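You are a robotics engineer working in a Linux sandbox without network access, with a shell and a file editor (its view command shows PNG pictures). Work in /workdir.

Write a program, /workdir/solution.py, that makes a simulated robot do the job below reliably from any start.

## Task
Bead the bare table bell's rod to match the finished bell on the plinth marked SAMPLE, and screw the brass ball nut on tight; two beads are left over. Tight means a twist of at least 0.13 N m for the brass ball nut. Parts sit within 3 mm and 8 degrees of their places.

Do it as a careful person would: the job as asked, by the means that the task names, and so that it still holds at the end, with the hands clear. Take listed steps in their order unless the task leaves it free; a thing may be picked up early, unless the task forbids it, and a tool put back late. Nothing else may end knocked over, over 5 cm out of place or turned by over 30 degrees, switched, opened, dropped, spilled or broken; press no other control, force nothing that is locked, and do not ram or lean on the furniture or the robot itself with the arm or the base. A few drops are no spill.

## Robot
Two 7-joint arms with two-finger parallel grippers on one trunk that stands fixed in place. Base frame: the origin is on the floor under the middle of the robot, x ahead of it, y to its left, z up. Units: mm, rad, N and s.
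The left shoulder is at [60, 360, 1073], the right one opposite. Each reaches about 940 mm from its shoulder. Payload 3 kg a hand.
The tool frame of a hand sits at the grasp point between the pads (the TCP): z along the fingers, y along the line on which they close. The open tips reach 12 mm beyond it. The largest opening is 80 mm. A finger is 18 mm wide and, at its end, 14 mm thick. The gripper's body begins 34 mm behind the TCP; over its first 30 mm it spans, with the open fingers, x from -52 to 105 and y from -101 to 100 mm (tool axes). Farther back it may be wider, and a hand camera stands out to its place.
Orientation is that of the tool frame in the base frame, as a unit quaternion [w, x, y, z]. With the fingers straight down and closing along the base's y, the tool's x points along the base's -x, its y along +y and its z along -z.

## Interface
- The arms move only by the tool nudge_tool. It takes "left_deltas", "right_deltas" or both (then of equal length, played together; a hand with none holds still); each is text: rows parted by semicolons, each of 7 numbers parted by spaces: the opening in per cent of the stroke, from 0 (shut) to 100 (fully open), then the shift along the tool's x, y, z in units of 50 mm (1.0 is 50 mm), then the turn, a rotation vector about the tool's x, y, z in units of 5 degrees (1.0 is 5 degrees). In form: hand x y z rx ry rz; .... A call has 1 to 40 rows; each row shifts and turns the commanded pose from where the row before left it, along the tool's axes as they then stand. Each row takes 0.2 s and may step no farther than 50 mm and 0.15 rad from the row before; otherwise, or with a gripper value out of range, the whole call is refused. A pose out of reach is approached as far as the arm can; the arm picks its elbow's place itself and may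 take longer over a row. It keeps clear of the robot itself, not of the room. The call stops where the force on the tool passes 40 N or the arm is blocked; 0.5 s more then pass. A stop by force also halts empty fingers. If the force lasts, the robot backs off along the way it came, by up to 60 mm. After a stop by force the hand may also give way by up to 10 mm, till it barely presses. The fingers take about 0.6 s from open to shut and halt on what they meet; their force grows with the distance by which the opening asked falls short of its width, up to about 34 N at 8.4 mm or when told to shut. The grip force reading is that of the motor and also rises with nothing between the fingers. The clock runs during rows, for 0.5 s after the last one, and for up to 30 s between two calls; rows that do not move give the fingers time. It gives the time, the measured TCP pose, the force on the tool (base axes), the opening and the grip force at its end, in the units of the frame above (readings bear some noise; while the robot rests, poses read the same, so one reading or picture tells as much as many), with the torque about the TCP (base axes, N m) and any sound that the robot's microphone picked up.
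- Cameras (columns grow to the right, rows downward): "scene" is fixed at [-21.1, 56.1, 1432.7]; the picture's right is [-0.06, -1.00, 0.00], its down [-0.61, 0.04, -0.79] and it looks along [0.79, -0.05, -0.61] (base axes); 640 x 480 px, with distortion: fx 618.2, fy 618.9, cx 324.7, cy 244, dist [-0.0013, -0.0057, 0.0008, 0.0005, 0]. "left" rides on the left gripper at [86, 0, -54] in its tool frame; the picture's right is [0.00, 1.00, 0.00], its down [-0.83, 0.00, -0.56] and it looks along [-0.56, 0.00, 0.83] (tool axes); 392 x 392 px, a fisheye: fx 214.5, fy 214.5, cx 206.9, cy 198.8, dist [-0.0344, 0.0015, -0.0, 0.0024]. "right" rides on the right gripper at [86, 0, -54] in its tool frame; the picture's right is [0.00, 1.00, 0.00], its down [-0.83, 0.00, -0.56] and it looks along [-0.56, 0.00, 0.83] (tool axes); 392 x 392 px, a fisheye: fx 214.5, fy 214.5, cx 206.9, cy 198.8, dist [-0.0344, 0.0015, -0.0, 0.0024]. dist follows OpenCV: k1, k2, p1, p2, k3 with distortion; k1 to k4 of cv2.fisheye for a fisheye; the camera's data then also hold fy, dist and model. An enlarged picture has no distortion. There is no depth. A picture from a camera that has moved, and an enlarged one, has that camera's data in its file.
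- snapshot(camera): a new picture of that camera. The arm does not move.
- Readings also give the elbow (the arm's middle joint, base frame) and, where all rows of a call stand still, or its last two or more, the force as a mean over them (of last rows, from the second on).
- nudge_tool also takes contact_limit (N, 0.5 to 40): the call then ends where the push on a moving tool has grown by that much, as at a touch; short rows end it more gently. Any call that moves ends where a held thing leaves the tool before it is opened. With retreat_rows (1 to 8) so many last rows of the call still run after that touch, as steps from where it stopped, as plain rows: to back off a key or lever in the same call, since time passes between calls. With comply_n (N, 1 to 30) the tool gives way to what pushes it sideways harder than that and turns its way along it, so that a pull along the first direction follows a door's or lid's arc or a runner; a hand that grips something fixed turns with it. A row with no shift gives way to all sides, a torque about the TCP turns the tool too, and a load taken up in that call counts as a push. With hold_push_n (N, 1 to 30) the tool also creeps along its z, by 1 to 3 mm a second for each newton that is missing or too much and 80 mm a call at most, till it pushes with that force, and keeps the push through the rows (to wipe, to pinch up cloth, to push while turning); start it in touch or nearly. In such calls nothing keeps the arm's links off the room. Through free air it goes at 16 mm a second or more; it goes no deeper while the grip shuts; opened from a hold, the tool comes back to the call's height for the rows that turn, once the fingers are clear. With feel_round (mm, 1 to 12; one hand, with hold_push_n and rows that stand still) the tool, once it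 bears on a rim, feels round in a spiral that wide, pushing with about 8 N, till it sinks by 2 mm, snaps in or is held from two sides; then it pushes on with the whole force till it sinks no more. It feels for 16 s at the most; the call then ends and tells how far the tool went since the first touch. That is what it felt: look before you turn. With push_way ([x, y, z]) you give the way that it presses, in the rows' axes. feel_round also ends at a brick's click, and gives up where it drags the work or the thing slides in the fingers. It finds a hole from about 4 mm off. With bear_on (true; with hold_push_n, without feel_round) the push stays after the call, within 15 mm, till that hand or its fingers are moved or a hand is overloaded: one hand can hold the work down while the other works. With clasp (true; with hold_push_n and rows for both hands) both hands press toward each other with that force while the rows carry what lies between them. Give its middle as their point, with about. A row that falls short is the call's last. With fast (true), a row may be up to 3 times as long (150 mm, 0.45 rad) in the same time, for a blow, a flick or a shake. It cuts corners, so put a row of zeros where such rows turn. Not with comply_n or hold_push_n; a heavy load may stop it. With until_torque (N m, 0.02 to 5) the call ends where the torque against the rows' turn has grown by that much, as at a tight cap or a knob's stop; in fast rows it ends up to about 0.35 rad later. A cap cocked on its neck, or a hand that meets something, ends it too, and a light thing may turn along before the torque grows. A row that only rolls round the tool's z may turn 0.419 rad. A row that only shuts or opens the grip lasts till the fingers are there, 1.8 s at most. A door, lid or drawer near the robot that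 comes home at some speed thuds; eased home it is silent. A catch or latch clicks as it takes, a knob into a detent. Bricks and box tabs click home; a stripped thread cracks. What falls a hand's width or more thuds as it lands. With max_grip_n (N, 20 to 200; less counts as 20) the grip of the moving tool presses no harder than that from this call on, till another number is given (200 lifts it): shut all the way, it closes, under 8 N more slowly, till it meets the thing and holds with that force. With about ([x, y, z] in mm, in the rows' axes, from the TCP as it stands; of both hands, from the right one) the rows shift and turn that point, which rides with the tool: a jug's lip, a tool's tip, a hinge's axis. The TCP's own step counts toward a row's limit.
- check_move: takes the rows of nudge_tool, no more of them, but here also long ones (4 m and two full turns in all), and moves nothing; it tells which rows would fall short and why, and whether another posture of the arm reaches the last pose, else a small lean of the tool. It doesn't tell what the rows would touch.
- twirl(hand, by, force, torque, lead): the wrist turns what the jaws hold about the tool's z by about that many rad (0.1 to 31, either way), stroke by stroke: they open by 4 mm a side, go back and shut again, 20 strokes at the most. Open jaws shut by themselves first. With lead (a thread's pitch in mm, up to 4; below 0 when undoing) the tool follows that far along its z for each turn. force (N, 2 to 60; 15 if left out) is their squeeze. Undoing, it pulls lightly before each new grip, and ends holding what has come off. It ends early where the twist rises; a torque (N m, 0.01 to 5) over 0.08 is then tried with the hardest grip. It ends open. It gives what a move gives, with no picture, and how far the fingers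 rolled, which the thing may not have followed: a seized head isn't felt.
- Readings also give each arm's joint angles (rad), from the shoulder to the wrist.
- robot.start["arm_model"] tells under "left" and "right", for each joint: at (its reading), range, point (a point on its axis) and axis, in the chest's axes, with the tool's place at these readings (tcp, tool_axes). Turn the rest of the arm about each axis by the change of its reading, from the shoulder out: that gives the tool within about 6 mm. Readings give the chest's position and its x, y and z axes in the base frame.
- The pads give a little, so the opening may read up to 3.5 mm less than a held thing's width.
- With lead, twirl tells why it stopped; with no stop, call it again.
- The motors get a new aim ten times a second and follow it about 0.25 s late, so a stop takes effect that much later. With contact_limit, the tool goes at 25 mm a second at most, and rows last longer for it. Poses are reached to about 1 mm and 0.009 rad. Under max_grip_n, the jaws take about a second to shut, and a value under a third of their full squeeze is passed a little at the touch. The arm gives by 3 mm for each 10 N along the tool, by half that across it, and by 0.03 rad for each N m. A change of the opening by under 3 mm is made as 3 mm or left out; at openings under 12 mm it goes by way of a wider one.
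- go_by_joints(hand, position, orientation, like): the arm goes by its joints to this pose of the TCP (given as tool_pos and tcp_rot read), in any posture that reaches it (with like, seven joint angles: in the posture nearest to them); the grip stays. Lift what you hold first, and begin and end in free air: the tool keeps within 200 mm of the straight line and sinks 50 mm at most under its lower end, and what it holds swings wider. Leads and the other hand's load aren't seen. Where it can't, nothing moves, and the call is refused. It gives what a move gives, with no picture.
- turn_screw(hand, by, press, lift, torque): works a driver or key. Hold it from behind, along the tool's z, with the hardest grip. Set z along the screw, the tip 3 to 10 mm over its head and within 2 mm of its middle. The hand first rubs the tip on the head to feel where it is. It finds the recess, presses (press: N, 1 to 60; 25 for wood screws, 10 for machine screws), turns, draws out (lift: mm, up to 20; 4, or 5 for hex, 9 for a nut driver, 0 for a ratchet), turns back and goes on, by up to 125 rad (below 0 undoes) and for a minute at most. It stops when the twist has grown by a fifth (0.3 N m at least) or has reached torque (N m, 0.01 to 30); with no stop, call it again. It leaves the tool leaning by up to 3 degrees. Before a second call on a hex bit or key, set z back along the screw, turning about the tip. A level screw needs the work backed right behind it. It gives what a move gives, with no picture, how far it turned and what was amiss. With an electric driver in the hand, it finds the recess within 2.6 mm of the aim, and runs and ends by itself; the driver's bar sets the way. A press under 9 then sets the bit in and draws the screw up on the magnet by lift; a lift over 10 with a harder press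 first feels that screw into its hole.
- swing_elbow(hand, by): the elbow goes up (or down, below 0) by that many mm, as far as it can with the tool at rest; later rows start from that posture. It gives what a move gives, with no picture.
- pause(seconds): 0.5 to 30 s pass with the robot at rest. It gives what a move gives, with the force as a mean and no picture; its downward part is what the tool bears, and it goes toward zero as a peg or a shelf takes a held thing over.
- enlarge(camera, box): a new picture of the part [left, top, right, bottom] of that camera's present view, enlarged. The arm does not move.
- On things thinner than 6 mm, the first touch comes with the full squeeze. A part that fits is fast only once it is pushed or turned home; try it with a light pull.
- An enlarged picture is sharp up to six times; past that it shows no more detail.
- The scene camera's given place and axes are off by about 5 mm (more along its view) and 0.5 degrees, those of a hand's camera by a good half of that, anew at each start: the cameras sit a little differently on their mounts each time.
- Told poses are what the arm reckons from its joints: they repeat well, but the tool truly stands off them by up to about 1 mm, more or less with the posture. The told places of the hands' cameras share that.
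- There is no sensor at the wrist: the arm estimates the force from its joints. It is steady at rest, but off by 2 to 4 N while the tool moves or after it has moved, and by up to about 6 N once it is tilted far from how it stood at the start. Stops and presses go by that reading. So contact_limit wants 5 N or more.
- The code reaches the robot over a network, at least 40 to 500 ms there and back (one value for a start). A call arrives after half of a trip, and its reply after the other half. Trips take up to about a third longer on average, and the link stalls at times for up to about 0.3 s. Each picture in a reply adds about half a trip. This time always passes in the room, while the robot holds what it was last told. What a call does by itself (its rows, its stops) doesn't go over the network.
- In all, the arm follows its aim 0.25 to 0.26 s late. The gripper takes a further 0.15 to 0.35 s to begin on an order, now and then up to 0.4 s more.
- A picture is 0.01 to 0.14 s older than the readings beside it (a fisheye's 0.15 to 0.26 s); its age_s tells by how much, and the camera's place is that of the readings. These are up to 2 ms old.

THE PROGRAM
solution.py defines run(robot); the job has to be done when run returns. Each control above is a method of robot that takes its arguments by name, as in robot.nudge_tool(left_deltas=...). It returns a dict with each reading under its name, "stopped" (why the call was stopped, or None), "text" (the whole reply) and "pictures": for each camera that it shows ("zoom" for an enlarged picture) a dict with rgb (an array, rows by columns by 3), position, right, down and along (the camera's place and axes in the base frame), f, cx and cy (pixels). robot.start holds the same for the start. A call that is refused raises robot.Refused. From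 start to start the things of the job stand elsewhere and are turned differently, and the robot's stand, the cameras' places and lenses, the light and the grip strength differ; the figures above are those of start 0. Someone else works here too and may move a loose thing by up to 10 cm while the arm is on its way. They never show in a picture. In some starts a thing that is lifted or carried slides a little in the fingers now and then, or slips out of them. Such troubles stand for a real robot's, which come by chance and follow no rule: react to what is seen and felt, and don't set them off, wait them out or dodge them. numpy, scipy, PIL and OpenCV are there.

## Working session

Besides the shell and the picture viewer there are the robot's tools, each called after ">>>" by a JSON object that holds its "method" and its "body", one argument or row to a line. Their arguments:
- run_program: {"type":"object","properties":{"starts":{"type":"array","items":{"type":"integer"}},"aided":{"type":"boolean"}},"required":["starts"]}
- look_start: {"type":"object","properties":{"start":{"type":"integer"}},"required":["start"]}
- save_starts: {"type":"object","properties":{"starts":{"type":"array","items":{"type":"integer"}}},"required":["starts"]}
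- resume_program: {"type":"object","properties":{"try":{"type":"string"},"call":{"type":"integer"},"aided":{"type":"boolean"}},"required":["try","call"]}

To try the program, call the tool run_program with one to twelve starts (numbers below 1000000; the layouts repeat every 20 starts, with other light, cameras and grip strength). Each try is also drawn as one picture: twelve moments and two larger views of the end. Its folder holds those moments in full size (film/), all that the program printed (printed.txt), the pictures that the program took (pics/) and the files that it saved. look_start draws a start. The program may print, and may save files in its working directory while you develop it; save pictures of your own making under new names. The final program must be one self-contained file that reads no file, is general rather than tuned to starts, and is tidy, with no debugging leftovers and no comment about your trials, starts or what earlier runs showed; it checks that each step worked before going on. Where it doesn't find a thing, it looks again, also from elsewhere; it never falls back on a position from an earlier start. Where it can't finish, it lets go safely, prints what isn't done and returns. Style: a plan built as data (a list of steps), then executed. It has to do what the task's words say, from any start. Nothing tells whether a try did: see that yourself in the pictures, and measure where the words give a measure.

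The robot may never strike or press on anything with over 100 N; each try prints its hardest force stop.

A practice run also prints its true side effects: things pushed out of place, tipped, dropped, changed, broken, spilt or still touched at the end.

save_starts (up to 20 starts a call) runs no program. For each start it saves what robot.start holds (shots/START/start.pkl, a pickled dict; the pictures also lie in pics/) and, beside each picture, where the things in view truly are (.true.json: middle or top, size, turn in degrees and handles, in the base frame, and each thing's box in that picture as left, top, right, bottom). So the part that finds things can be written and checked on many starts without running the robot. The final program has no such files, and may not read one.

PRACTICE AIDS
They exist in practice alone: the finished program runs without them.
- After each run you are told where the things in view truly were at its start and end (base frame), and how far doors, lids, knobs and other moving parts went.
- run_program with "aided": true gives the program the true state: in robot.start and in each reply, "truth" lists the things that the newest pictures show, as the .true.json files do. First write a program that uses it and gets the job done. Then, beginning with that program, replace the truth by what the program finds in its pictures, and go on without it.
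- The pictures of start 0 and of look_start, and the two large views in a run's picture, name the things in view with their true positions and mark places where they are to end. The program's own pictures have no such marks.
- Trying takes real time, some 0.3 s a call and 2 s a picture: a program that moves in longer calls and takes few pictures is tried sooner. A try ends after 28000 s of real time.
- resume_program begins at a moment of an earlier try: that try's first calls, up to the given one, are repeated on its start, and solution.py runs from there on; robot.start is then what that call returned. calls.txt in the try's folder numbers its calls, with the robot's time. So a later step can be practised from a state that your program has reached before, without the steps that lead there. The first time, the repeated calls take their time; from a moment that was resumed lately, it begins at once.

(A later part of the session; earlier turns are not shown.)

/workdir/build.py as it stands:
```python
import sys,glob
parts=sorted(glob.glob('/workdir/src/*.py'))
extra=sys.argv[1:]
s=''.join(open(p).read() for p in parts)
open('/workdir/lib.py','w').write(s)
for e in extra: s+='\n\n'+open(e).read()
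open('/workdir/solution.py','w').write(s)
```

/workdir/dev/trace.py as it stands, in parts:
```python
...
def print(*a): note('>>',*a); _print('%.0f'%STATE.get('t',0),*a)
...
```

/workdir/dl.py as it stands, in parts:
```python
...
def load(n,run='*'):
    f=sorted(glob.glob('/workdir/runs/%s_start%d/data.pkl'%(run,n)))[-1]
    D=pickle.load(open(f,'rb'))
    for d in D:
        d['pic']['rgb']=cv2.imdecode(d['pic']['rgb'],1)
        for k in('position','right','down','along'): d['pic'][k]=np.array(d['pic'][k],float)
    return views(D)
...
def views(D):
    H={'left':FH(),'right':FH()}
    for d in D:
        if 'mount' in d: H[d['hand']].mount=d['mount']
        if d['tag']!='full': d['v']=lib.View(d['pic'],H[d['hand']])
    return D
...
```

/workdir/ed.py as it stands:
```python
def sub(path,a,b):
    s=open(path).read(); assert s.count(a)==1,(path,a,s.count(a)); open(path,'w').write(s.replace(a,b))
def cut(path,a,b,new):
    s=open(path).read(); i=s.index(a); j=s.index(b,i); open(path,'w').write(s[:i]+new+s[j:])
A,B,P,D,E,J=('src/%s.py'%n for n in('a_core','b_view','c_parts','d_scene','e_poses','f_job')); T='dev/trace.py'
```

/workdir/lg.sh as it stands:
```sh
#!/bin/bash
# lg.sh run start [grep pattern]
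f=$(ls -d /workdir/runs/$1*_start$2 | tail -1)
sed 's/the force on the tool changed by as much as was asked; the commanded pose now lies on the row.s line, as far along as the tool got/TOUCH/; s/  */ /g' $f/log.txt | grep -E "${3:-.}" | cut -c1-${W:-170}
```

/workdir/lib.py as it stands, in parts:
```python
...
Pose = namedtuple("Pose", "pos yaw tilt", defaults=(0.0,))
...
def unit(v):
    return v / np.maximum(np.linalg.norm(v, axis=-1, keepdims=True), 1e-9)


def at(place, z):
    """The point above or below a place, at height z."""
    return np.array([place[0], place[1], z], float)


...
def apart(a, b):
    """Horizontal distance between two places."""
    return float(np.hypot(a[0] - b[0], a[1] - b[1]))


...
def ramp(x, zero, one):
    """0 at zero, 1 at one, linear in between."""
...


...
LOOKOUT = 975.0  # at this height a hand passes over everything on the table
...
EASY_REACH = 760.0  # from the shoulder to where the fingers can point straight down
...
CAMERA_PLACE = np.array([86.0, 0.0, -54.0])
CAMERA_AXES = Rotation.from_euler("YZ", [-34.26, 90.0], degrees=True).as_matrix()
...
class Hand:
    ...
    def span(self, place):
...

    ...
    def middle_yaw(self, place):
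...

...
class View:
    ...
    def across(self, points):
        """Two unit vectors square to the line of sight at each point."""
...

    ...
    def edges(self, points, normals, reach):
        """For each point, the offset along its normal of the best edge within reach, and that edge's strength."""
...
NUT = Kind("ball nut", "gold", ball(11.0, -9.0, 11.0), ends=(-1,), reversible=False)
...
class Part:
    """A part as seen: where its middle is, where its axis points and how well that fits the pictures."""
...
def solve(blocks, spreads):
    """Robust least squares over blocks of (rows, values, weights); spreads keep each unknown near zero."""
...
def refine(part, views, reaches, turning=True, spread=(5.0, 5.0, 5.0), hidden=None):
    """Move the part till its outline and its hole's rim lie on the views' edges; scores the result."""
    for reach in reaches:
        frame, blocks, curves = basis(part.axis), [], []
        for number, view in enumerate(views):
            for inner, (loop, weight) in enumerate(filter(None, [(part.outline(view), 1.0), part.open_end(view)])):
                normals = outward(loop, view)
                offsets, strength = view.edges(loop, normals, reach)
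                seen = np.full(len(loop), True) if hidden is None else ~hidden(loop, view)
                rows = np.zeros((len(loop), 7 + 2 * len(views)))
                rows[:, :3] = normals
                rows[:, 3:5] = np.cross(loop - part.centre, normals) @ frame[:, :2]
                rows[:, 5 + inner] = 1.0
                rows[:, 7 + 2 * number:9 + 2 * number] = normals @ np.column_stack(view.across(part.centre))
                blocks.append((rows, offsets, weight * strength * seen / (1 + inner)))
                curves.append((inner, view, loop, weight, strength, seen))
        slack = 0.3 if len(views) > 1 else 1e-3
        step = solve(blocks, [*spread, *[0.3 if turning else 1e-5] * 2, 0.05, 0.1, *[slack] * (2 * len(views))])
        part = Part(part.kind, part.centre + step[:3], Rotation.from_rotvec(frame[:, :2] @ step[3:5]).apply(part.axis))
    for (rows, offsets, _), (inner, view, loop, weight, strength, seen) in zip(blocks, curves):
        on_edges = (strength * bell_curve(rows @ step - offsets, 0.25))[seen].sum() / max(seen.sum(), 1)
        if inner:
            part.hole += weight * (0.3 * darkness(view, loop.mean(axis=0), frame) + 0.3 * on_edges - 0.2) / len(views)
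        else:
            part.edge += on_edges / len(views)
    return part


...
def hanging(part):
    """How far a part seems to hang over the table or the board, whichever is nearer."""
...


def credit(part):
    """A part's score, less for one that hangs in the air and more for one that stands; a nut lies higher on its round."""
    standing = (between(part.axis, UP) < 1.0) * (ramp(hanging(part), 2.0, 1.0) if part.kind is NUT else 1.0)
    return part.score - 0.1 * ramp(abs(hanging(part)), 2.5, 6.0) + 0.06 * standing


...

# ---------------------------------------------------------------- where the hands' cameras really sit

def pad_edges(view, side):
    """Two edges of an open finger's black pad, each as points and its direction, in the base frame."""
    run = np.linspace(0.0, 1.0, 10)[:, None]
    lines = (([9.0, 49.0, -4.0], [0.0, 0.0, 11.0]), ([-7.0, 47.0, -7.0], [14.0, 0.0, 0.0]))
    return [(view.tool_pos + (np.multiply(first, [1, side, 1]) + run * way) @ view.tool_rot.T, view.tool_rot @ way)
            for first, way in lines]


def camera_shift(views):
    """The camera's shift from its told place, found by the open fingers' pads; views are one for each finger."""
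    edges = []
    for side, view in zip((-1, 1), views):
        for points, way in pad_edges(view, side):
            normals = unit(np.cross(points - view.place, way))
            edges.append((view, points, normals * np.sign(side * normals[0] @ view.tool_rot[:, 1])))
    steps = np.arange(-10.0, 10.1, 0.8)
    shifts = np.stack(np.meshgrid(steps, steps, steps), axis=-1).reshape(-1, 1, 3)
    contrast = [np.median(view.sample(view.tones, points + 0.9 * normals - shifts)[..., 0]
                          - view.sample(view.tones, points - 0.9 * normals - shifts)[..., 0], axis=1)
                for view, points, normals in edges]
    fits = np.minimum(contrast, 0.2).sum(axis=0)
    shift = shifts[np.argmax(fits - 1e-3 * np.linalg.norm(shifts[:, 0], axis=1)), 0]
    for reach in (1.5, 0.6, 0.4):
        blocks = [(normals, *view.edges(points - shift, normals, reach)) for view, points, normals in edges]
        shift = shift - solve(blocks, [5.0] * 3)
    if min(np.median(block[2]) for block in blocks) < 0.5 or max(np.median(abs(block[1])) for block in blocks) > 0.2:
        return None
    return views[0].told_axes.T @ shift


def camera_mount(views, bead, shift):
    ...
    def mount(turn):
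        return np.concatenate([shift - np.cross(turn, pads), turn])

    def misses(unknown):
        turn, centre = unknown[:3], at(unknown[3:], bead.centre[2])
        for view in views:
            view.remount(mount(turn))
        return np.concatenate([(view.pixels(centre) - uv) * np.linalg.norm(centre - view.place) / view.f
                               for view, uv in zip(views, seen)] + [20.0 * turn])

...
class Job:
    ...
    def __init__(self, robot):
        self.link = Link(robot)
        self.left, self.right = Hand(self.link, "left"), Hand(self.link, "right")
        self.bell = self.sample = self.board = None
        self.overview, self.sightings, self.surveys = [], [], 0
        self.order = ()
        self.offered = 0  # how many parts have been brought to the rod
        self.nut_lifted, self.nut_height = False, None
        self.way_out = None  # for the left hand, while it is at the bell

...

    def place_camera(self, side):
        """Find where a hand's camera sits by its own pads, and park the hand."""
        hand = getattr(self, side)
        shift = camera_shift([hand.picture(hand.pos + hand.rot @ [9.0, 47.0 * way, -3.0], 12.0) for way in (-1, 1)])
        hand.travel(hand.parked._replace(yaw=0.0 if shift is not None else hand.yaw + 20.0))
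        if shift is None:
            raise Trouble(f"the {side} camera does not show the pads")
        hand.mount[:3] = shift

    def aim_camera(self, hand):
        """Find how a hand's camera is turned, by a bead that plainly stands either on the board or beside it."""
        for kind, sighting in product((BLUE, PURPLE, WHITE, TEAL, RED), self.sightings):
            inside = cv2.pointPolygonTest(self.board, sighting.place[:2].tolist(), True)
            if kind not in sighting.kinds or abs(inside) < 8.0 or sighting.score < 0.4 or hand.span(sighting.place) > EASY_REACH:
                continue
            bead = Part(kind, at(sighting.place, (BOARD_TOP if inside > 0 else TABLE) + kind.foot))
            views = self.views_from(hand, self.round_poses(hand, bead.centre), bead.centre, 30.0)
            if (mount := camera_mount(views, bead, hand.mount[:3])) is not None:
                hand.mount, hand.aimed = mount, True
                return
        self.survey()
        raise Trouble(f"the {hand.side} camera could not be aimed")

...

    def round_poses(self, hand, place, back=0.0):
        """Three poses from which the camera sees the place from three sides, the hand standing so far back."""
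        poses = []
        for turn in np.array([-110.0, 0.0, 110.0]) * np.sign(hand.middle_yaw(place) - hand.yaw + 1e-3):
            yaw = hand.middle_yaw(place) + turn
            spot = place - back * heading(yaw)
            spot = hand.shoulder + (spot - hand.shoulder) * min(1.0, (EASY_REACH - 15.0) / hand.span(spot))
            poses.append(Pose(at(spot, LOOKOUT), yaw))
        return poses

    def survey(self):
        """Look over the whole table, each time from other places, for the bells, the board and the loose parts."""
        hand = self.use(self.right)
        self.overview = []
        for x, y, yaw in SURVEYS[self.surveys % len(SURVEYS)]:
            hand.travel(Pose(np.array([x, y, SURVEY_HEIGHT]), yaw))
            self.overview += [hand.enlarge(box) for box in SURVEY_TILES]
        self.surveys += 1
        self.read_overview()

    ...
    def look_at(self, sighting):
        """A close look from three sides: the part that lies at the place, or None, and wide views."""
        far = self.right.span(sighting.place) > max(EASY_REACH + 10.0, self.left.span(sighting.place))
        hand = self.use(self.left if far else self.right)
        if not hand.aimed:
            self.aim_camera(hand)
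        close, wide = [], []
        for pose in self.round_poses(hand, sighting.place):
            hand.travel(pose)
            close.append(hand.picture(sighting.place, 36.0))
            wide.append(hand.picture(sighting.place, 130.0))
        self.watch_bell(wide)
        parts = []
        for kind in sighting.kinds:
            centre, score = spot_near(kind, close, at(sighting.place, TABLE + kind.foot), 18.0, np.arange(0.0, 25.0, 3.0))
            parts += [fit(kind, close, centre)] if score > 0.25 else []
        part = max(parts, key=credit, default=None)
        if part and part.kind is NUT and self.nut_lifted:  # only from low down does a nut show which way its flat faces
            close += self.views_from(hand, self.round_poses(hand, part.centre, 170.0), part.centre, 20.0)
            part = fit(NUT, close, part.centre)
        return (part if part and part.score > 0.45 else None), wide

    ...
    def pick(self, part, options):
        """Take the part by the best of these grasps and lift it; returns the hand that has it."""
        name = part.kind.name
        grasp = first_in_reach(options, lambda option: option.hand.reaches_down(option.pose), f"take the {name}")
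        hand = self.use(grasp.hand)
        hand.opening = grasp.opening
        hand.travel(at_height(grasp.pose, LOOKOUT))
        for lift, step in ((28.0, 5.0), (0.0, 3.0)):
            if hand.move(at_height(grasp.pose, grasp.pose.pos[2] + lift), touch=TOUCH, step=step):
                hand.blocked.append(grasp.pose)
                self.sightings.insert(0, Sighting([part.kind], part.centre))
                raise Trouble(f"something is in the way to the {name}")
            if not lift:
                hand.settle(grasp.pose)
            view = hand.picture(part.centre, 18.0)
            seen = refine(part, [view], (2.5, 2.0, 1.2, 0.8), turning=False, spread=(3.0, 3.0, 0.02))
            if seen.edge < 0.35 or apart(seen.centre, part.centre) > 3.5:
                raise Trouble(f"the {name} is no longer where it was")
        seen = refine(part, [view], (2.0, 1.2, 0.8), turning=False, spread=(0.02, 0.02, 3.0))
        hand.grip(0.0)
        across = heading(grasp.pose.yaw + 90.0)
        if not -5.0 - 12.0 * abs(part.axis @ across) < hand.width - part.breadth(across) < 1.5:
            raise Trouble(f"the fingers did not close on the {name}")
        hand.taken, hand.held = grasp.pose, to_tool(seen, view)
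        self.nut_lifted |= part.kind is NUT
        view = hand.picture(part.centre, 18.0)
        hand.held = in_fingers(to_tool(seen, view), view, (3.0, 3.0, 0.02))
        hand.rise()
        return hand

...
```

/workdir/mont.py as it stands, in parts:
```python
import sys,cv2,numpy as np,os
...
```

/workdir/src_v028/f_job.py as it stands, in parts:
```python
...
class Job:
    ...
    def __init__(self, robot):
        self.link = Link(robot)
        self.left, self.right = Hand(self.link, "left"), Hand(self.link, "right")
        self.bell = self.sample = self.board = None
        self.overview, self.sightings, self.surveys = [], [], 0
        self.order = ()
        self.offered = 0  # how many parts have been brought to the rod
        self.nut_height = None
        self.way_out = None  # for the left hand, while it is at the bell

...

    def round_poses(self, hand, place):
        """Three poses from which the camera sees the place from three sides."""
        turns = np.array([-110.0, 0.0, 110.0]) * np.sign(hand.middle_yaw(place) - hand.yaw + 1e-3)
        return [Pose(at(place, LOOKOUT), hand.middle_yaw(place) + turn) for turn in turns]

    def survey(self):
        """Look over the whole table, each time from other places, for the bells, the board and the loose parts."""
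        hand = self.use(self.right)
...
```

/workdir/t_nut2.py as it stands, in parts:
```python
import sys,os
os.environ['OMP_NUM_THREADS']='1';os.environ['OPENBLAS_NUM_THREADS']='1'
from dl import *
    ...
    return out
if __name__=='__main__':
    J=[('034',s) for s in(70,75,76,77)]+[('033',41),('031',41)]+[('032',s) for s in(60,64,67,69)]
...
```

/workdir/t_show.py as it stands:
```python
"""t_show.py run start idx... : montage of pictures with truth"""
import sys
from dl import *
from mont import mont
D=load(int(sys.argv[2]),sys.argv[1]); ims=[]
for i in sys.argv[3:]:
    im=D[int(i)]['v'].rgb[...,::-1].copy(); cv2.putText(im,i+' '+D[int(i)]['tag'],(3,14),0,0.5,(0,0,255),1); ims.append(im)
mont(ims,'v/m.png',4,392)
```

```bash
cd /workdir && python3 - <<'EOF'
from ed import *
cut(J,"    def round_poses(self, hand, place, back=0.0):","    def survey(self):",'''    def round_poses(self, hand, place):
        """Three poses from which the camera sees the place from three sides."""
        turns = np.array([-110.0, 0.0, 110.0]) * np.sign(hand.middle_yaw(place) - hand.yaw + 1e-3)
        above = hand.shoulder + (place - hand.shoulder) * min(1.0, (EASY_REACH - 15.0) / hand.span(place))
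        return [Pose(at(above, LOOKOUT), hand.middle_yaw(place) + turn) for turn in turns]

''')
cut(J,"        if part and part.kind is NUT and self.nut_lifted","        return (part if part and","")
sub(J,"        self.nut_lifted, self.nut_height = False, None\n","        self.nut_height = None\n")
sub(J,"        self.nut_lifted |= part.kind is NUT\n","")
sub(P,"ramp(hanging(part), 2.0, 1.0)","ramp(hanging(part), 1.2, 0.0)")
sub(P,'''    """Move the part till its outline and its hole's rim lie on the views' edges; scores the result."""
''','''    """Move the part till its outline and its hole's rim lie on the views' edges; scores the result.

    The spread tells how far it may move along each of the first view's tool axes.
    """
    axes = views[0].tool_rot
''')
sub(P,"rows[:, :3] = normals\n","rows[:, :3] = normals @ axes\n")
sub(P,"        part = Part(part.kind, part.centre + step[:3], Rotation.from_rotvec(frame[:, :2] @ step[3:5]).apply(part.axis))\n",
"        turn = Rotation.from_rotvec(frame[:, :2] @ step[3:5])\n        part = Part(part.kind, part.centre + axes @ step[:3], turn.apply(part.axis))\n")
sub(J,'''            seen = refine(part, [view], (2.5, 2.0, 1.2, 0.8), turning=False, spread=(3.0, 3.0, 0.02))
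            if seen.edge < 0.35 or apart(seen.centre, part.centre) > 3.5:
''','''            seen = refine(part, [view], (2.5, 2.0, 1.2, 0.8), turning=False, spread=(3.0, 3.0, 3.0))
            if seen.edge < 0.35 or np.linalg.norm(seen.centre - part.centre) > 3.0:
''')
EOF
grep -n "refine(" src/*.py | cut -c1-200
```

```text
src/c_parts.py:134:def refine(part, views, reaches, turning=True, spread=(5.0, 5.0, 5.0), hidden=None):
src/c_parts.py:210:    seeds = sorted((refine(Part(kind, centre, axis), views, (2.0, 1.2)) for axis in axes), key=credit)[-5:]
src/c_parts.py:211:    standing = refine(Part(kind, centre), views, (2.0, 1.5, 1.0, 0.8, 0.8), turning=False)
src/c_parts.py:212:    part = max(standing, *(refine(seed, views, (1.5, 1.0, 0.8, 0.8)) for seed in seeds), key=credit)
src/d_scene.py:6:    parts = [refine(Part(bead.kind, spot_near(bead.kind, [view], bead.centre, 18.0)[0]), [view], (2.0, 1.2, 0.8, 0.8), False)
src/d_scene.py:79:    return refine(Part(BELL_BODY, guess), views, (6.0, 4.0, 2.5, 1.5), False, (5.0, 5.0, 0.02)).centre if views else guess
src/d_scene.py:149:    rod = refine(rod, views, (0.6, 0.5), turning=False, spread=(1.0, 1.0, 1.0), hidden=covered)
src/f_job.py:33:        return max((refine(from_tool(start, view), [view], (2.0, 1.2, 0.8, 0.6), turning, spread, behind_pads)
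src/f_job.py:218:            seen = refine(part, [view], (2.5, 2.0, 1.2, 0.8), turning=False, spread=(3.0, 3.0, 3.0))
src/f_job.py:221:        seen = refine(part, [view], (2.0, 1.2, 0.8), turning=False, spread=(0.02, 0.02, 3.0))
src/f_job.py:332:            seen = refine(part, views, (3.0, 2.0, 1.2, 0.8), turning=False, spread=(3.0, 3.0, 3.0))
```

```bash
cd /workdir && python3 - <<'EOF'
from ed import *
sub(J,'''            if seen.edge < 0.35 or np.linalg.norm(seen.centre - part.centre) > 3.0:
''','''            if seen.edge < 0.35 or np.linalg.norm(np.array(view.across(part.centre)) @ (seen.centre - part.centre)) > 3.0:
''')
EOF
python3 build.py dev/trace.py
```

```text
(no output)
```

>>> {"method": "run_program", "body": {
  "starts": [30,35,36,37,38,39],
  "aided": true
}}

```text
start 30: the program ran to its end; ended at 1210 s after 768 calls; force stops 0; side effects: none; picture: runs/035_start30/film.png
truly, at the start (base frame, mm): bare table bell middle [587.0, -114.0, 835.0], turned -87.0 degrees; brass collar middle [489.0, -127.0, 765.0], turned -163.0 degrees; large red bead middle [669.0, 199.0, 771.0], turned -86.0 degrees; white disc bead middle [533.0, 188.0, 765.0], turned -180.0 degrees; teal faceted bead middle [629.0, 45.0, 778.0], turned -90.0 degrees; white disc bead middle [674.0, 1.0, 765.0], turned 166.0 degrees; small yellow bead middle [472.0, 78.0, 767.0], turned -134.0 degrees; brass ball nut middle [668.0, -63.0, 770.0], turned 78.0 degrees; finished sample bell middle [574.0, -222.0, 868.0], turned -100.0 degrees; purple faceted bead middle [575.0, 99.0, 778.0], turned -90.0 degrees; green bead board middle [575.0, 45.0, 764.0], turned -90.0 degrees; small blue bead middle [521.0, -9.0, 775.0], turned -90.0 degrees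; sample plinth middle [574.0, -222.0, 773.0], turned -100.0 degrees; kitchen scale tare button middle [744.0, 75.0, 779.0], slid to -0.0 (shut 0.0, open 2.0); kitchen scale middle [830.0, 130.0, 769.0], turned -90.0 degrees; trinket dish middle [755.0, -25.0, 772.0], turned -90.0 degrees
truly, at the end (base frame, mm): bare table bell middle [585.0, -113.0, 835.0], turned -90.0 degrees; brass collar middle [584.0, -113.0, 821.0], turned -72.0 degrees; large red bead middle [584.0, -113.0, 837.0], turned -102.0 degrees; white disc bead middle [584.0, -113.0, 853.0], turned -99.0 degrees; teal faceted bead middle [584.0, -113.0, 868.0], turned -2.0 degrees; white disc bead middle [584.0, -113.0, 883.0], turned -147.0 degrees; small yellow bead middle [584.0, -113.0, 895.0], turned -74.0 degrees; brass ball nut middle [585.0, -113.0, 913.0], turned 131.0 degrees; finished sample bell middle [574.0, -222.0, 868.0], turned -100.0 degrees
truly, parts that move: kitchen scale tare button slides from 0 (shut) to 2 (open) mm: -0 at the start, -0 to -0 on the way, -0 at the end
78 The sample has, from the bottom: brass collar, red bead, white disc, teal bead, white disc, yellow bead
1210 The bell is beaded and its nut is tight.

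start 35: the program ran to its end; ended at 1051 s after 660 calls; force stops 0; side effects: none; picture: runs/035_start35/film.png
truly, at the start (base frame, mm): bare table bell middle [449.0, -152.0, 835.0], turned -17.0 degrees; brass collar middle [473.0, 132.0, 765.0], turned -94.0 degrees; large red bead middle [573.0, 29.0, 771.0], turned 38.0 degrees; white disc bead middle [529.0, 199.0, 765.0], turned 24.0 degrees; teal faceted bead middle [529.0, -5.0, 778.0], turned -90.0 degrees; white disc bead middle [529.0, -79.0, 773.0], turned -172.0 degrees; small yellow bead middle [359.0, 18.0, 767.0], turned -76.0 degrees; brass ball nut middle [519.0, 132.0, 770.0], turned -14.0 degrees; finished sample bell middle [430.0, -296.0, 868.0], turned -75.0 degrees; sample plinth middle [430.0, -296.0, 773.0], turned -75.0 degrees; kitchen scale middle [730.0, 80.0, 769.0], turned -90.0 degrees; kitchen scale tare button middle [644.0, 25.0, 779.0], slid to -0.0 (shut 0.0, open 2.0); small blue bead middle [421.0, -59.0, 775.0], turned -90.0 degrees; trinket dish middle [655.0, -195.0, 772.0], turned -90.0 degrees; bangle middle [810.0, 215.0, 762.0], turned -90.0 degrees; cleaner start key middle [855.0, 264.0, 796.0], slid to -0.0 (shut 0.0, open 2.0)
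truly, at the end (base frame, mm): bare table bell middle [450.0, -152.0, 835.0], turned -31.0 degrees; brass collar middle [450.0, -152.0, 821.0], turned 125.0 degrees; large red bead middle [450.0, -152.0, 837.0], turned 102.0 degrees; white disc bead middle [450.0, -152.0, 883.0], turned 94.0 degrees; teal faceted bead middle [450.0, -152.0, 868.0], turned -9.0 degrees; white disc bead middle [450.0, -152.0, 853.0], turned -113.0 degrees; small yellow bead middle [450.0, -152.0, 895.0], turned -10.0 degrees; brass ball nut middle [450.0, -152.0, 913.0], turned -177.0 degrees; finished sample bell middle [430.0, -296.0, 868.0], turned -75.0 degrees; sample plinth middle [430.0, -296.0, 773.0], turned -75.0 degrees; magnifying glass middle [695.0, -750.0, 959.0], turned -86.0 degrees
truly, parts that move: kitchen scale tare button slides from 0 (shut) to 2 (open) mm: -0 at the start, -0 to -0 on the way, -0 at the end; cleaner start key slides from 0 (shut) to 2 (open) mm: -0 at the start, -0 to -0 on the way, -0 at the end; ink pad lid turns from 0 (shut) to 180 (open) degrees: 180 at the start, 180 to 180 on the way, 180 at the end
77 The sample has, from the bottom: brass collar, red bead, white disc, teal bead, white disc, yellow bead
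1051 The bell is beaded and its nut is tight.

start 36: the program ran to its end; ended at 19 s after 18 calls; force stops 0; side effects: none; picture: runs/035_start36/film.png
truly, at the start (base frame, mm): bare table bell middle [598.0, -79.0, 835.0], turned -94.0 degrees; brass collar middle [655.0, 292.0, 765.0], turned 152.0 degrees; large red bead middle [543.0, 253.0, 771.0], turned 10.0 degrees; white disc bead middle [549.0, 200.0, 765.0], turned 30.0 degrees; teal faceted bead middle [705.0, 125.0, 778.0], turned 104.0 degrees; white disc bead middle [699.0, 70.0, 773.0], turned -5.0 degrees; small yellow bead middle [516.0, 109.0, 767.0], turned -175.0 degrees; brass ball nut middle [519.0, 54.0, 770.0], turned -179.0 degrees; finished sample bell middle [676.0, -190.0, 868.0], turned -95.0 degrees; sample plinth middle [676.0, -190.0, 773.0], turned -95.0 degrees; gift tag middle [830.0, -212.0, 760.0], turned 0.0 degrees; trinket dish middle [805.0, -95.0, 772.0], turned -90.0 degrees; purple faceted bead middle [625.0, 149.0, 778.0], turned -90.0 degrees; small blue bead middle [571.0, 41.0, 775.0], turned -90.0 degrees; rubber stamp middle [915.0, -75.0, 799.0], turned 0.0 degrees; trinket dish middle [805.0, 25.0, 772.0], turned -90.0 degrees
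truly, at the end (base frame, mm): bare table bell middle [598.0, -79.0, 835.0], turned -94.0 degrees; brass collar middle [655.0, 292.0, 765.0], turned 152.0 degrees; large red bead middle [543.0, 253.0, 771.0], turned 10.0 degrees; white disc bead middle [549.0, 200.0, 765.0], turned 30.0 degrees; teal faceted bead middle [705.0, 125.0, 778.0], turned 104.0 degrees; white disc bead middle [699.0, 70.0, 773.0], turned -5.0 degrees; small yellow bead middle [516.0, 109.0, 767.0], turned -175.0 degrees; brass ball nut middle [519.0, 54.0, 770.0], turned -179.0 degrees
4 place the left camera: the left camera does not show the pads
8 place the left camera: the left camera does not show the pads
12 place the left camera: the left camera does not show the pads
18 Not done: place the left camera; place the right camera; look over the table; read the sample; thread bead 1; thread bead 2; thread bead 3; thread bead 4; thread bead 5; thread bead 6; start the nut; run the nut down; tighten the nut; compare the bell with the sample

start 37: the program ran to its end; ended at 1255 s after 699 calls; force stops 0; side effects: none; picture: runs/035_start37/film.png
truly, at the start (base frame, mm): bare table bell middle [644.0, -157.0, 835.0], turned -28.0 degrees; brass collar middle [576.0, 67.0, 765.0], turned -176.0 degrees; large red bead middle [729.0, 148.0, 771.0], turned -76.0 degrees; white disc bead middle [632.0, 70.0, 773.0], turned -62.0 degrees; teal faceted bead middle [718.0, 3.0, 778.0], turned 16.0 degrees; white disc bead middle [693.0, -71.0, 773.0], turned 30.0 degrees; small yellow bead middle [621.0, -5.0, 775.0], turned -90.0 degrees; brass ball nut middle [741.0, -159.0, 770.0], turned -21.0 degrees; finished sample bell middle [640.0, -287.0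, 868.0], turned -58.0 degrees; sample plinth middle [640.0, -287.0, 773.0], turned -58.0 degrees; purple faceted bead middle [675.0, 49.0, 778.0], turned -90.0 degrees; small blue bead middle [621.0, -59.0, 775.0], turned -90.0 degrees; green bead board middle [675.0, -5.0, 764.0], turned -90.0 degrees; kitchen scale tare button middle [844.0, 25.0, 779.0], slid to -0.0 (shut 0.0, open 2.0)
truly, at the end (base frame, mm): bare table bell middle [644.0, -155.0, 835.0], turned -39.0 degrees; brass collar middle [644.0, -155.0, 821.0], turned 63.0 degrees; large red bead middle [643.0, -155.0, 837.0], turned -76.0 degrees; white disc bead middle [643.0, -155.0, 853.0], turned 13.0 degrees; teal faceted bead middle [643.0, -155.0, 868.0], turned 98.0 degrees; white disc bead middle [643.0, -155.0, 883.0], turned 66.0 degrees; small yellow bead middle [644.0, -155.0, 895.0], turned -15.0 degrees; brass ball nut middle [644.0, -155.0, 913.0], turned 22.0 degrees; finished sample bell middle [640.0, -287.0, 868.0], turned -58.0 degrees
truly, parts that move: kitchen scale tare button slides from 0 (shut) to 2 (open) mm: -0 at the start, -0 to -0 on the way, -0 at the end
87 The sample has, from the bottom: brass collar, red bead, white disc, teal bead, white disc, yellow bead
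1255 The bell is beaded and its nut is tight.

start 38: the program ran to its end; ended at 1364 s after 822 calls; force stops 0; side effects: none; picture: runs/035_start38/film.png
truly, at the start (base frame, mm): bare table bell middle [486.0, 2.0, 835.0], turned -78.0 degrees; brass collar middle [574.0, 260.0, 765.0], turned -172.0 degrees; large red bead middle [579.0, 199.0, 779.0], turned -90.0 degrees; white disc bead middle [401.0, 159.0, 765.0], turned 36.0 degrees; teal faceted bead middle [623.0, 134.0, 770.0], turned -59.0 degrees; white disc bead middle [588.0, 95.0, 773.0], turned -173.0 degrees; small yellow bead middle [451.0, 151.0, 775.0], turned 116.0 degrees; brass ball nut middle [485.0, 264.0, 770.0], turned -174.0 degrees; finished sample bell middle [569.0, -111.0, 868.0], turned -78.0 degrees; purple faceted bead middle [525.0, 199.0, 778.0], turned -90.0 degrees; sample plinth middle [569.0, -111.0, 773.0], turned -78.0 degrees; green bead board middle [525.0, 145.0, 764.0], turned -90.0 degrees; kitchen scale tare button middle [694.0, 175.0, 779.0], slid to -0.0 (shut 0.0, open 2.0); gift tag middle [730.0, -162.0, 760.0], turned 0.0 degrees; trinket dish middle [705.0, -45.0, 772.0], turned -90.0 degrees; small blue bead middle [471.0, 91.0, 775.0], turned -90.0 degrees
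truly, at the end (base frame, mm): bare table bell middle [486.0, 2.0, 835.0], turned -95.0 degrees; brass collar middle [486.0, 2.0, 821.0], turned -73.0 degrees; large red bead middle [486.0, 2.0, 837.0], turned -6.0 degrees; white disc bead middle [486.0, 2.0, 883.0], turned 108.0 degrees; teal faceted bead middle [486.0, 2.0, 868.0], turned 21.0 degrees; white disc bead middle [486.0, 2.0, 853.0], turned -89.0 degrees; small yellow bead middle [486.0, 2.0, 895.0], turned -172.0 degrees; brass ball nut middle [486.0, 2.0, 913.0], turned 30.0 degrees; magnifying glass middle [745.0, -600.0, 959.0], turned -86.0 degrees
truly, parts that move: kitchen scale tare button slides from 0 (shut) to 2 (open) mm: -0 at the start, -0 to -0 on the way, -0 at the end; ink pad lid turns from 0 (shut) to 180 (open) degrees: 180 at the start, 180 to 180 on the way, 180 at the end
120 The sample has, from the bottom: brass collar, red bead, white disc, teal bead, white disc, yellow bead
399 thread bead 2: the red bead is no longer where it was
1364 The bell is beaded and its nut is tight.

start 39: the program ran to its end; ended at 1260 s after 655 calls; force stops 0; side effects: none; picture: runs/035_start39/film.png
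truly, at the start (base frame, mm): bare table bell middle [494.0, -198.0, 835.0], turned -101.0 degrees; brass collar middle [417.0, -133.0, 765.0], turned 5.0 degrees; large red bead middle [634.0, -7.0, 771.0], turned 26.0 degrees; white disc bead middle [534.0, 100.0, 765.0], turned 152.0 degrees; teal faceted bead middle [547.0, -44.0, 778.0], turned -45.0 degrees; white disc bead middle [580.0, -207.0, 765.0], turned -164.0 degrees; small yellow bead middle [451.0, -62.0, 775.0], turned 30.0 degrees; brass ball nut middle [608.0, 104.0, 770.0], turned -117.0 degrees; finished sample bell middle [552.0, -339.0, 868.0], turned -96.0 degrees; sample plinth middle [552.0, -339.0, 773.0], turned -96.0 degrees; purple faceted bead middle [525.0, -1.0, 778.0], turned -90.0 degrees; kitchen scale tare button middle [694.0, -25.0, 779.0], slid to -0.0 (shut 0.0, open 2.0); small blue bead middle [471.0, -109.0, 775.0], turned -90.0 degrees; kitchen scale middle [780.0, 30.0, 769.0], turned -90.0 degrees; green bead board middle [525.0, -55.0, 764.0], turned -90.0 degrees; brass ring middle [845.0, 235.0, 762.0], turned -90.0 degrees
truly, at the end (base frame, mm): bare table bell middle [496.0, -197.0, 835.0], turned -116.0 degrees; brass collar middle [496.0, -197.0, 821.0], turned -119.0 degrees; large red bead middle [496.0, -197.0, 837.0], turned 102.0 degrees; white disc bead middle [496.0, -197.0, 853.0], turned -143.0 degrees; teal faceted bead middle [496.0, -197.0, 868.0], turned 29.0 degrees; white disc bead middle [496.0, -197.0, 883.0], turned -143.0 degrees; small yellow bead middle [496.0, -197.0, 895.0], turned 101.0 degrees; brass ball nut middle [496.0, -197.0, 913.0], turned 93.0 degrees; finished sample bell middle [552.0, -339.0, 868.0], turned -96.0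 degrees; sample plinth middle [552.0, -339.0, 773.0], turned -96.0 degrees
truly, parts that move: kitchen scale tare button slides from 0 (shut) to 2 (open) mm: -0 at the start, -0 to -0 on the way, -0 at the end; ink pad lid turns from 0 (shut) to 180 (open) degrees: 180 at the start, 180 to 180 on the way, 180 at the end
87 The sample has, from the bottom: brass collar, red bead, white disc, teal bead, white disc, yellow bead
1259 The bell is beaded and its nut is tight.
```

```bash
cd /workdir; python3 t_show.py 035 36 0 1 2 3 4 5; ls runs/035_start36/pics | head; W=200 ./lg.sh 035 38 'red|>>' | head -30
```

```text
000_left.json
000_left.png
000_right.json
000_right.png
000_scene.json
000_scene.png
001_zoom.json
001_zoom.png
002_zoom.json
002_zoom.png
 25.3 #12 sight_parts <read_overview [red[578. 200. 782.]0.82, gold[485. 268. 766.]0.79, blue[472. 92. 776.]0.79, white[588. 98. 776.]0.78, purple[525. 200. 782.]0.76, gold[572. 260. 766.]0.75, gold[4
 93.3 #21 sight_parts <read_overview [red[578. 200. 782.]0.82, gold[485. 265. 766.]0.79, blue[472. 92. 776.]0.79, white[588. 95. 776.]0.78, purple[525. 200. 776.]0.77, gold[450. 150. 776.]0.75, gold[5
 119.5 #24 read_beads <read_bell [[brass collar, red bead, white disc, teal bead, white disc, yellow bead], 0.65] 
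 119.5 #24 >> The sample has, from the bottom: brass collar, red bead, white disc, teal bead, white disc, yellow bead
 385.0 #72 fit <look_at red bead c[579.65 199.39 779.08] a[-0.07 0. 1. ] lean4 e0.90 h0.29 
 398.9 #73 refine <pick red bead c[581.85 198.44 775.15] a[-0. 0. 1.] lean0 e0.11 h-0.12 
 398.9 #73 >> thread bead 2: the red bead is no longer where it was
 431.4 #79 fit <look_at red bead c[801.08 109.12 770.48] a[ 0.97 -0.01 0.25] lean76 e0.27 h-0.04 
 447.9 #85 fit <look_at red bead c[843.27 30.05 774.34] a[-0.01 -0.98 0.2 ] lean78 e0.25 h0.00 
 464.3 #91 fit <look_at red bead c[801.36 29.77 773.8 ] a[-0.01 -0.99 0.11] lean84 e0.25 h-0.01 
 498.0 #99 sight_parts <read_overview [purple[525. 200. 776.]0.83, white[590. 95. 776.]0.82, red[560. 132. 782.]0.81, gold[452. 150. 776.]0.81, blue[472. 90. 776.]0.81, white[400. 160. 766.]0.78, gold
 531.5 #105 fit <look_at red bead c[560.81 134.24 779.22] a[0. 0. 1.] lean0 e0.82 h0.25 
 544.9 #106 refine <pick red bead c[560.71 134.34 779.81] a[-0. 0. 1.] lean0 e0.94 h0.27 
 549.6 #107 refine <pick red bead c[559.56 134.64 780.09] a[-0. 0. 1.] lean0 e0.72 h0.19 
 549.6 #107 refine <pick red bead c[560.81 134.24 779.26] a[-0. 0. 1.] lean0 e0.56 h0.20 
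 552.8 #108 in_fingers <pick red bead c[ 0.33 -0.32 3.15] a[ 0. 0. -1.] lean0 e0.57 h0.24 
 574.1 #111 in_fingers <offer red bead c[ 0.33 -0.32 3.21] a[ 0. 0. -1.] lean0 e0.71 h0.24 
 601.3 #114 refine <on_rod red bead c[486.52 2.59 837.59] a[-0. 0. 1.] lean0 e0.77 h0.14 
1181.3 #196 sight_parts <read_overview [purple[525. 200. 776.]0.81, blue[470. 92. 776.]0.80, white[ 692. -170. 766.]0.46, red[805. 112. 766.]0.41, red[845. 30. 771.]0.41, blue[750. -48. 782.]0.41, whi
1358.1 #203 read_beads <read_bell [[brass collar, red bead, white disc, teal bead, white disc, yellow bead], 0.59] 
1364.3 #203 >> The bell is beaded and its nut is tight.
```

View /workdir/v/m.png

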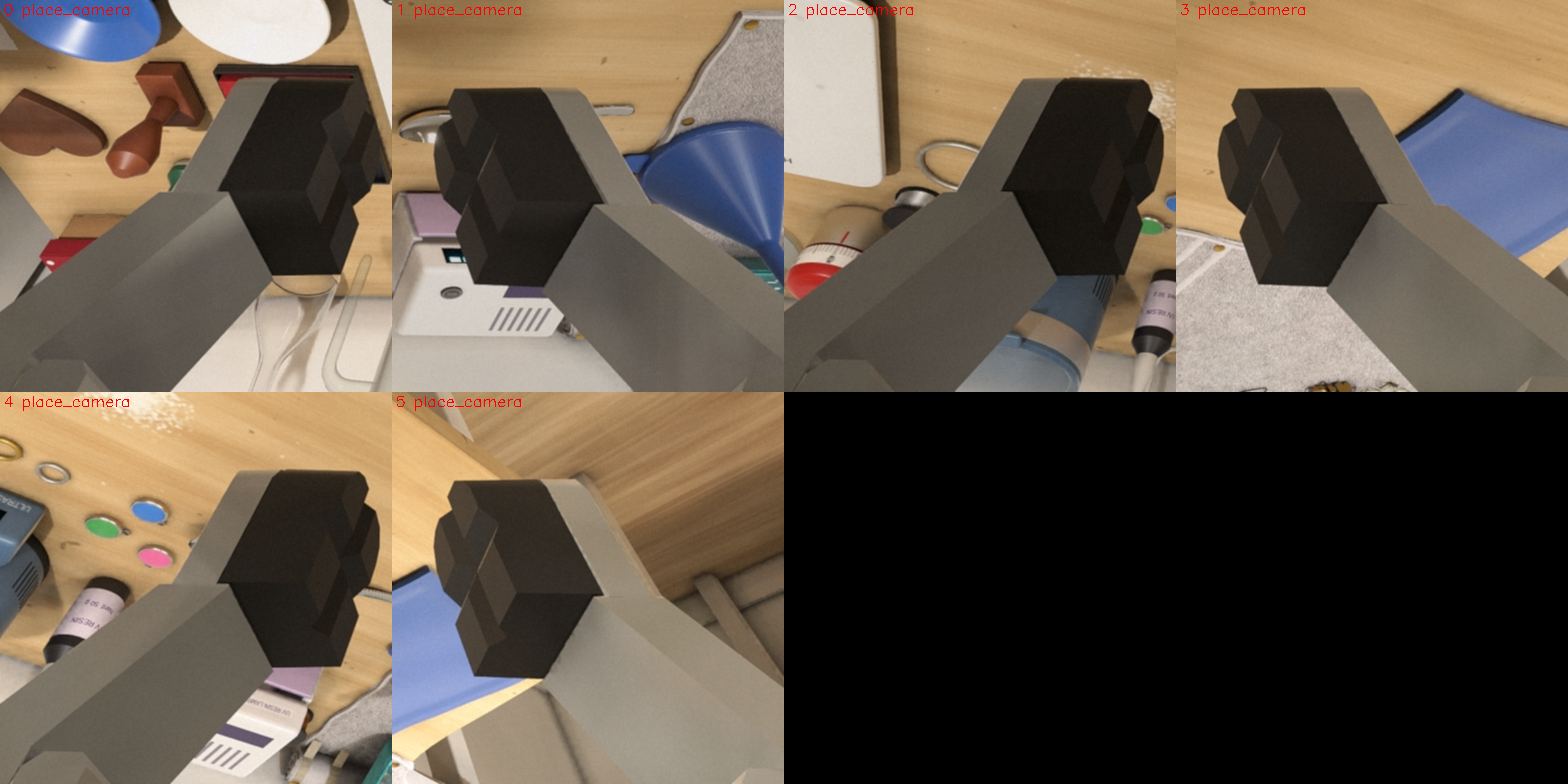

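```bash
cd /workdir && cat > t_cs.py <<'EOF'
import sys,glob,re,os
os.environ['OMP_NUM_THREADS']='1'
from dl import *
from lib import *
import inspect,lib
np.set_printoptions(precision=2,suppress=True,linewidth=200)
src=inspect.getsource(camera_shift).replace('    if min(np.median','    INFO[:]=[shift,[np.median(b[2]) for b in blocks],[np.median(b[1]) for b in blocks],edges]\n    if min(np.median')
INFO=[]; exec(src)
def loadp(f):
    D=pickle.load(open(f,'rb')); D=[d for d in D if d['tag']=='place_camera']
    for d in D:
        d['pic']['rgb']=cv2.imdecode(d['pic']['rgb'],1); d['mount']=np.zeros(6)
    return views(D)
if __name__=='__main__':
  seen=set()
  for f in sorted(glob.glob('runs/0[23]*_start*/data.pkl'))[::-1]:
    st=f.split('start')[1].split('/')[0]
    if st in seen: continue
    D=loadp(f)
    if D: seen.add(st)
    for i in range(0,len(D),2):
        r=camera_shift([D[i]['v'],D[i+1]['v']])
        print(st,D[i]['hand'][0],'ok ' if r is not None else 'BAD',D[i]['v'].told_axes.T@INFO[0],np.array(INFO[1]),np.array(INFO[2]))
EOF
python3 t_cs.py > /tmp/cs.txt; wc -l /tmp/cs.txt; head -40 /tmp/cs.txt
```

```text
69 /tmp/cs.txt
39 l ok  [-1.84  3.86 -1.21] [1. 1. 1. 1.] [-0.08  0.11  0.09 -0.11]
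39 r ok  [-0.63  1.72  1.34] [1. 1. 1. 1.] [ 0.01 -0.02 -0.01  0.03]
38 l ok  [-0.81  0.59  1.37] [1. 1. 1. 1.] [ 0.06 -0.08 -0.06  0.1 ]
38 r ok  [-0.19  0.6   3.73] [1. 1. 1. 1.] [ 0.03 -0.05 -0.03  0.07]
37 l ok  [ 0.8   2.7  -0.51] [1. 1. 1. 1.] [ 0.07 -0.11 -0.07  0.1 ]
37 r ok  [-0.45  0.45  1.84] [1. 1. 1. 1.] [ 0.03 -0.05 -0.03  0.05]
36 l BAD [-1.65 -0.13  0.28] [1. 1. 1. 1.] [ 0.15 -0.28 -0.16  0.21]
36 l BAD [-1.65 -0.12  0.27] [1. 1. 1. 1.] [ 0.16 -0.26 -0.17  0.23]
36 l BAD [-1.63 -0.14  0.28] [1. 1. 1. 1.] [ 0.16 -0.29 -0.17  0.24]
35 l ok  [ 0.14 -0.77 -3.56] [1. 1. 1. 1.] [ 0.03 -0.05 -0.03  0.07]
35 r ok  [ 2.97  1.84 -3.84] [1. 1. 1. 1.] [-0.09  0.12  0.07 -0.1 ]
30 l ok  [-0.19  1.97  0.32] [1. 1. 1. 1.] [-0.03  0.05  0.03 -0.05]
30 r ok  [-1.5   1.71  2.86] [1. 1. 1. 1.] [ 0.05 -0.07 -0.05  0.06]
77 l ok  [-1.83 -0.71  0.59] [1. 1. 1. 1.] [ 0.06 -0.07 -0.05  0.08]
77 r ok  [ 0.56 -1.38  4.83] [1. 1. 1. 1.] [ 0.01 -0.01 -0.01  0.03]
76 l ok  [-1.86 -1.41  2.26] [1. 1. 1. 1.] [ 0.05 -0.03 -0.04  0.07]
76 r ok  [ 2.04 -2.29  3.66] [1. 1. 1. 1.] [-0.05  0.07  0.05 -0.07]
75 l ok  [-1.44 -2.11 -1.89] [1. 1. 1. 1.] [ 0.03 -0.02 -0.03  0.06]
75 r ok  [ 1.49 -2.24 -3.04] [1. 1. 1. 1.] [-0.05  0.08  0.05 -0.07]
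70 l ok  [-0.7   2.74 -0.9 ] [1. 1. 1. 1.] [ 0.06 -0.07 -0.07  0.1 ]
70 r ok  [ 3.81 -2.55  0.52] [1. 1. 1. 1.] [-0.01 -0.    0.    0.02]
41 l ok  [ 2.31 -0.91  2.88] [1. 1. 1. 1.] [ 0.03 -0.03 -0.03  0.03]
41 r ok  [ 2.46  1.21 -2.35] [1. 1. 1. 1.] [-0.05  0.07  0.04 -0.06]
69 l ok  [ 2.5   3.87 -0.6 ] [1. 1. 1. 1.] [ 0.  0. -0.  0.]
69 r ok  [ 0.99 -3.74  0.47] [1. 1. 1. 1.] [-0.09  0.13  0.08 -0.1 ]
67 l ok  [-0.1   0.91 -4.91] [1. 1. 1. 1.] [-0.02  0.04  0.02 -0.02]
67 r ok  [ 0.28 -0.54 -0.06] [1. 1. 1. 1.] [-0.01  0.01  0.01 -0.  ]
64 l ok  [0.9  0.64 4.53] [1. 1. 1. 1.] [-0.01  0.02  0.01 -0.02]
64 r ok  [-0.17  0.26 -5.18] [1. 1. 1. 1.] [-0.02  0.02  0.03 -0.03]
60 l ok  [-2.8  -3.08 -5.96] [1. 1. 1. 1.] [-0.03  0.05  0.03 -0.04]
60 r ok  [ 0.81 -2.19 -0.63] [1. 1. 1. 1.] [-0.03  0.05  0.03 -0.02]
53 l ok  [ 1.46 -1.09  0.49] [1. 1. 1. 1.] [ 0.03 -0.03 -0.03  0.03]
53 r ok  [-2.12  0.26  2.7 ] [1. 1. 1. 1.] [-0.04  0.05  0.03 -0.02]
52 l ok  [-0.34 -2.61  5.64] [1. 1. 1. 1.] [ 0.06 -0.08 -0.06  0.1 ]
52 r ok  [-1.61  1.49  2.18] [1. 1. 1. 1.] [-0.05  0.07  0.04 -0.06]
51 l ok  [ 1.7   2.82 -3.46] [1. 1. 1. 1.] [ 0.06 -0.09 -0.06  0.1 ]
51 r ok  [ 2.53  3.06 -0.4 ] [1. 1. 1. 1.] [ 0.01  0.   -0.01  0.02]
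43 l ok  [-1.07 -0.84 -1.33] [1. 1. 1. 1.] [ 0.02 -0.01 -0.02  0.05]
43 r ok  [-0.27 -1.2   4.38] [1. 1. 1. 1.] [ 0.02 -0.03 -0.02  0.04]
42 l ok  [-1.81  4.01  0.83] [1. 1. 1. 1.] [ 0.03 -0.05 -0.04  0.07]
```

```bash
cd /workdir && cp -r src src_v035 && cp lib.py lib_v035.py && python3 - <<'EOF'
from ed import *
cut(P,"def pad_edges(view, side):","def pad_edges(view, side):",'''PADS = CAMERA_AXES.T @ ([2.0, 0.0, -3.0] - CAMERA_PLACE)  # the point between the open pads, in the camera's axes


''')
sub(P,"\n\n\n# ---------------------------------------------------------------- where the hands' cameras really sit\n\n","\n\n\n# ---------------------------------------------------------------- where the hands' cameras really sit\n\n")
sub(P,'''    """The camera's shift from its told place, found by the open fingers' pads; views are one for each finger."""
''','''    """The camera's shift, and its turn about the line to the pads, by a view of each open finger; or None."""
''')
cut(P,"    for reach in (1.5, 0.6, 0.4):","    parts = [refine(Part(bead.kind",'''    line, roll = views[0].told_axes @ unit(PADS), 0.0
    for reach in (1.5, 0.8, 0.5, 0.4):
        blocks = []
        for view, points, normals in edges:
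            swing = np.cross(line, points - view.place)
            rows = np.column_stack([normals, np.sum(normals * swing, axis=1)])
            blocks.append((rows, *view.edges(points - shift - roll * swing, normals, reach)))
        step = solve(blocks, [5.0, 5.0, 5.0, 0.05])
        shift, roll = shift - step[:3], roll - step[3]
    if min(np.median(block[2]) for block in blocks) < 0.5 or max(np.median(abs(block[1])) for block in blocks) > 0.25:
        return None
    return np.concatenate([views[0].told_axes.T @ shift, roll * unit(PADS)])


def camera_mount(views, bead, by_pads):
    """The camera's whole shift and turn, by what the pads told and views of a standing bead from all round; or None."""
''')
sub(P,"np.concatenate([shift - np.cross(turn, pads), turn])","np.concatenate([by_pads[:3] - np.cross(turn, PADS), turn])")
sub(P,"for view, uv in zip(views, seen)] + [20.0 * turn])","for view, uv in zip(views, seen)] + [20.0 * turn, [(turn - by_pads[3:]) @ PADS]])")
sub(J,"        hand.mount[:3] = shift\n","        hand.mount = shift\n")
sub(J,"camera_mount(views, bead, hand.mount[:3])","camera_mount(views, bead, hand.mount)")
EOF
python3 build.py dev/trace.py; sed -i 's/INFO\[:\]=\[shift,/INFO[:]=[shift,/; s/D\[i\]\[.v.\].told_axes.T@INFO\[0\]/r[:3], "roll %.2f"%np.degrees(r[3:]@unit(PADS))/' t_cs.py; python3 t_cs.py > /tmp/cs.txt; head -14 /tmp/cs.txt; awk '{for(i=1;i<=NF;i++) if($i=="roll") print $(i+1)}' /tmp/cs.txt | python3 -c "
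import sys,numpy as np; a=np.loadtxt(sys.stdin); print(len(a),a.mean(),a.std())"; grep -c BAD /tmp/cs.txt
```

```text
0 nan nan
0Traceback (most recent call last):
  File "<stdin>", line 10, in <module>
  File "/workdir/ed.py", line 4, in cut
    s=open(path).read(); i=s.index(a); j=s.index(b,i); open(path,'w').write(s[:i]+new+s[j:])
                                         ~~~~~~~^^^^^
ValueError: substring not found
Traceback (most recent call last):
  File "/workdir/t_cs.py", line 23, in <module>
    print(st,D[i]['hand'][0],'ok ' if r is not None else 'BAD',r[:3], "roll %.2f"%np.degrees(r[3:]@unit(PADS)),np.array(INFO[1]),np.array(INFO[2]))
                                                                                             ~~~~~^~~~~~~~~~~
ValueError: matmul: Input operand 1 has a mismatch in its core dimension 0, with gufunc signature (n?,k),(k,m?)->(n?,m?) (size 3 is different from 0)
<string>:2: UserWarning: loadtxt: input contained no data: "<_io.TextIOWrapper name='<stdin>' mode='r' encoding='utf-8'>"
<string>:2: RuntimeWarning: Mean of empty slice.
numpy/_core/_methods.py:144: RuntimeWarning: invalid value encountered in scalar divide
  ret = ret.dtype.type(ret / rcount)
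numpy/_core/_methods.py:222: RuntimeWarning: Degrees of freedom <= 0 for slice
  ret = _var(a, axis=axis, dtype=dtype, out=out, ddof=ddof,
numpy/_core/_methods.py:180: RuntimeWarning: invalid value encountered in divide
  arrmean = um.true_divide(arrmean, div, out=arrmean,
numpy/_core/_methods.py:214: RuntimeWarning: invalid value encountered in scalar divide
  ret = ret.dtype.type(ret / rcount)
```

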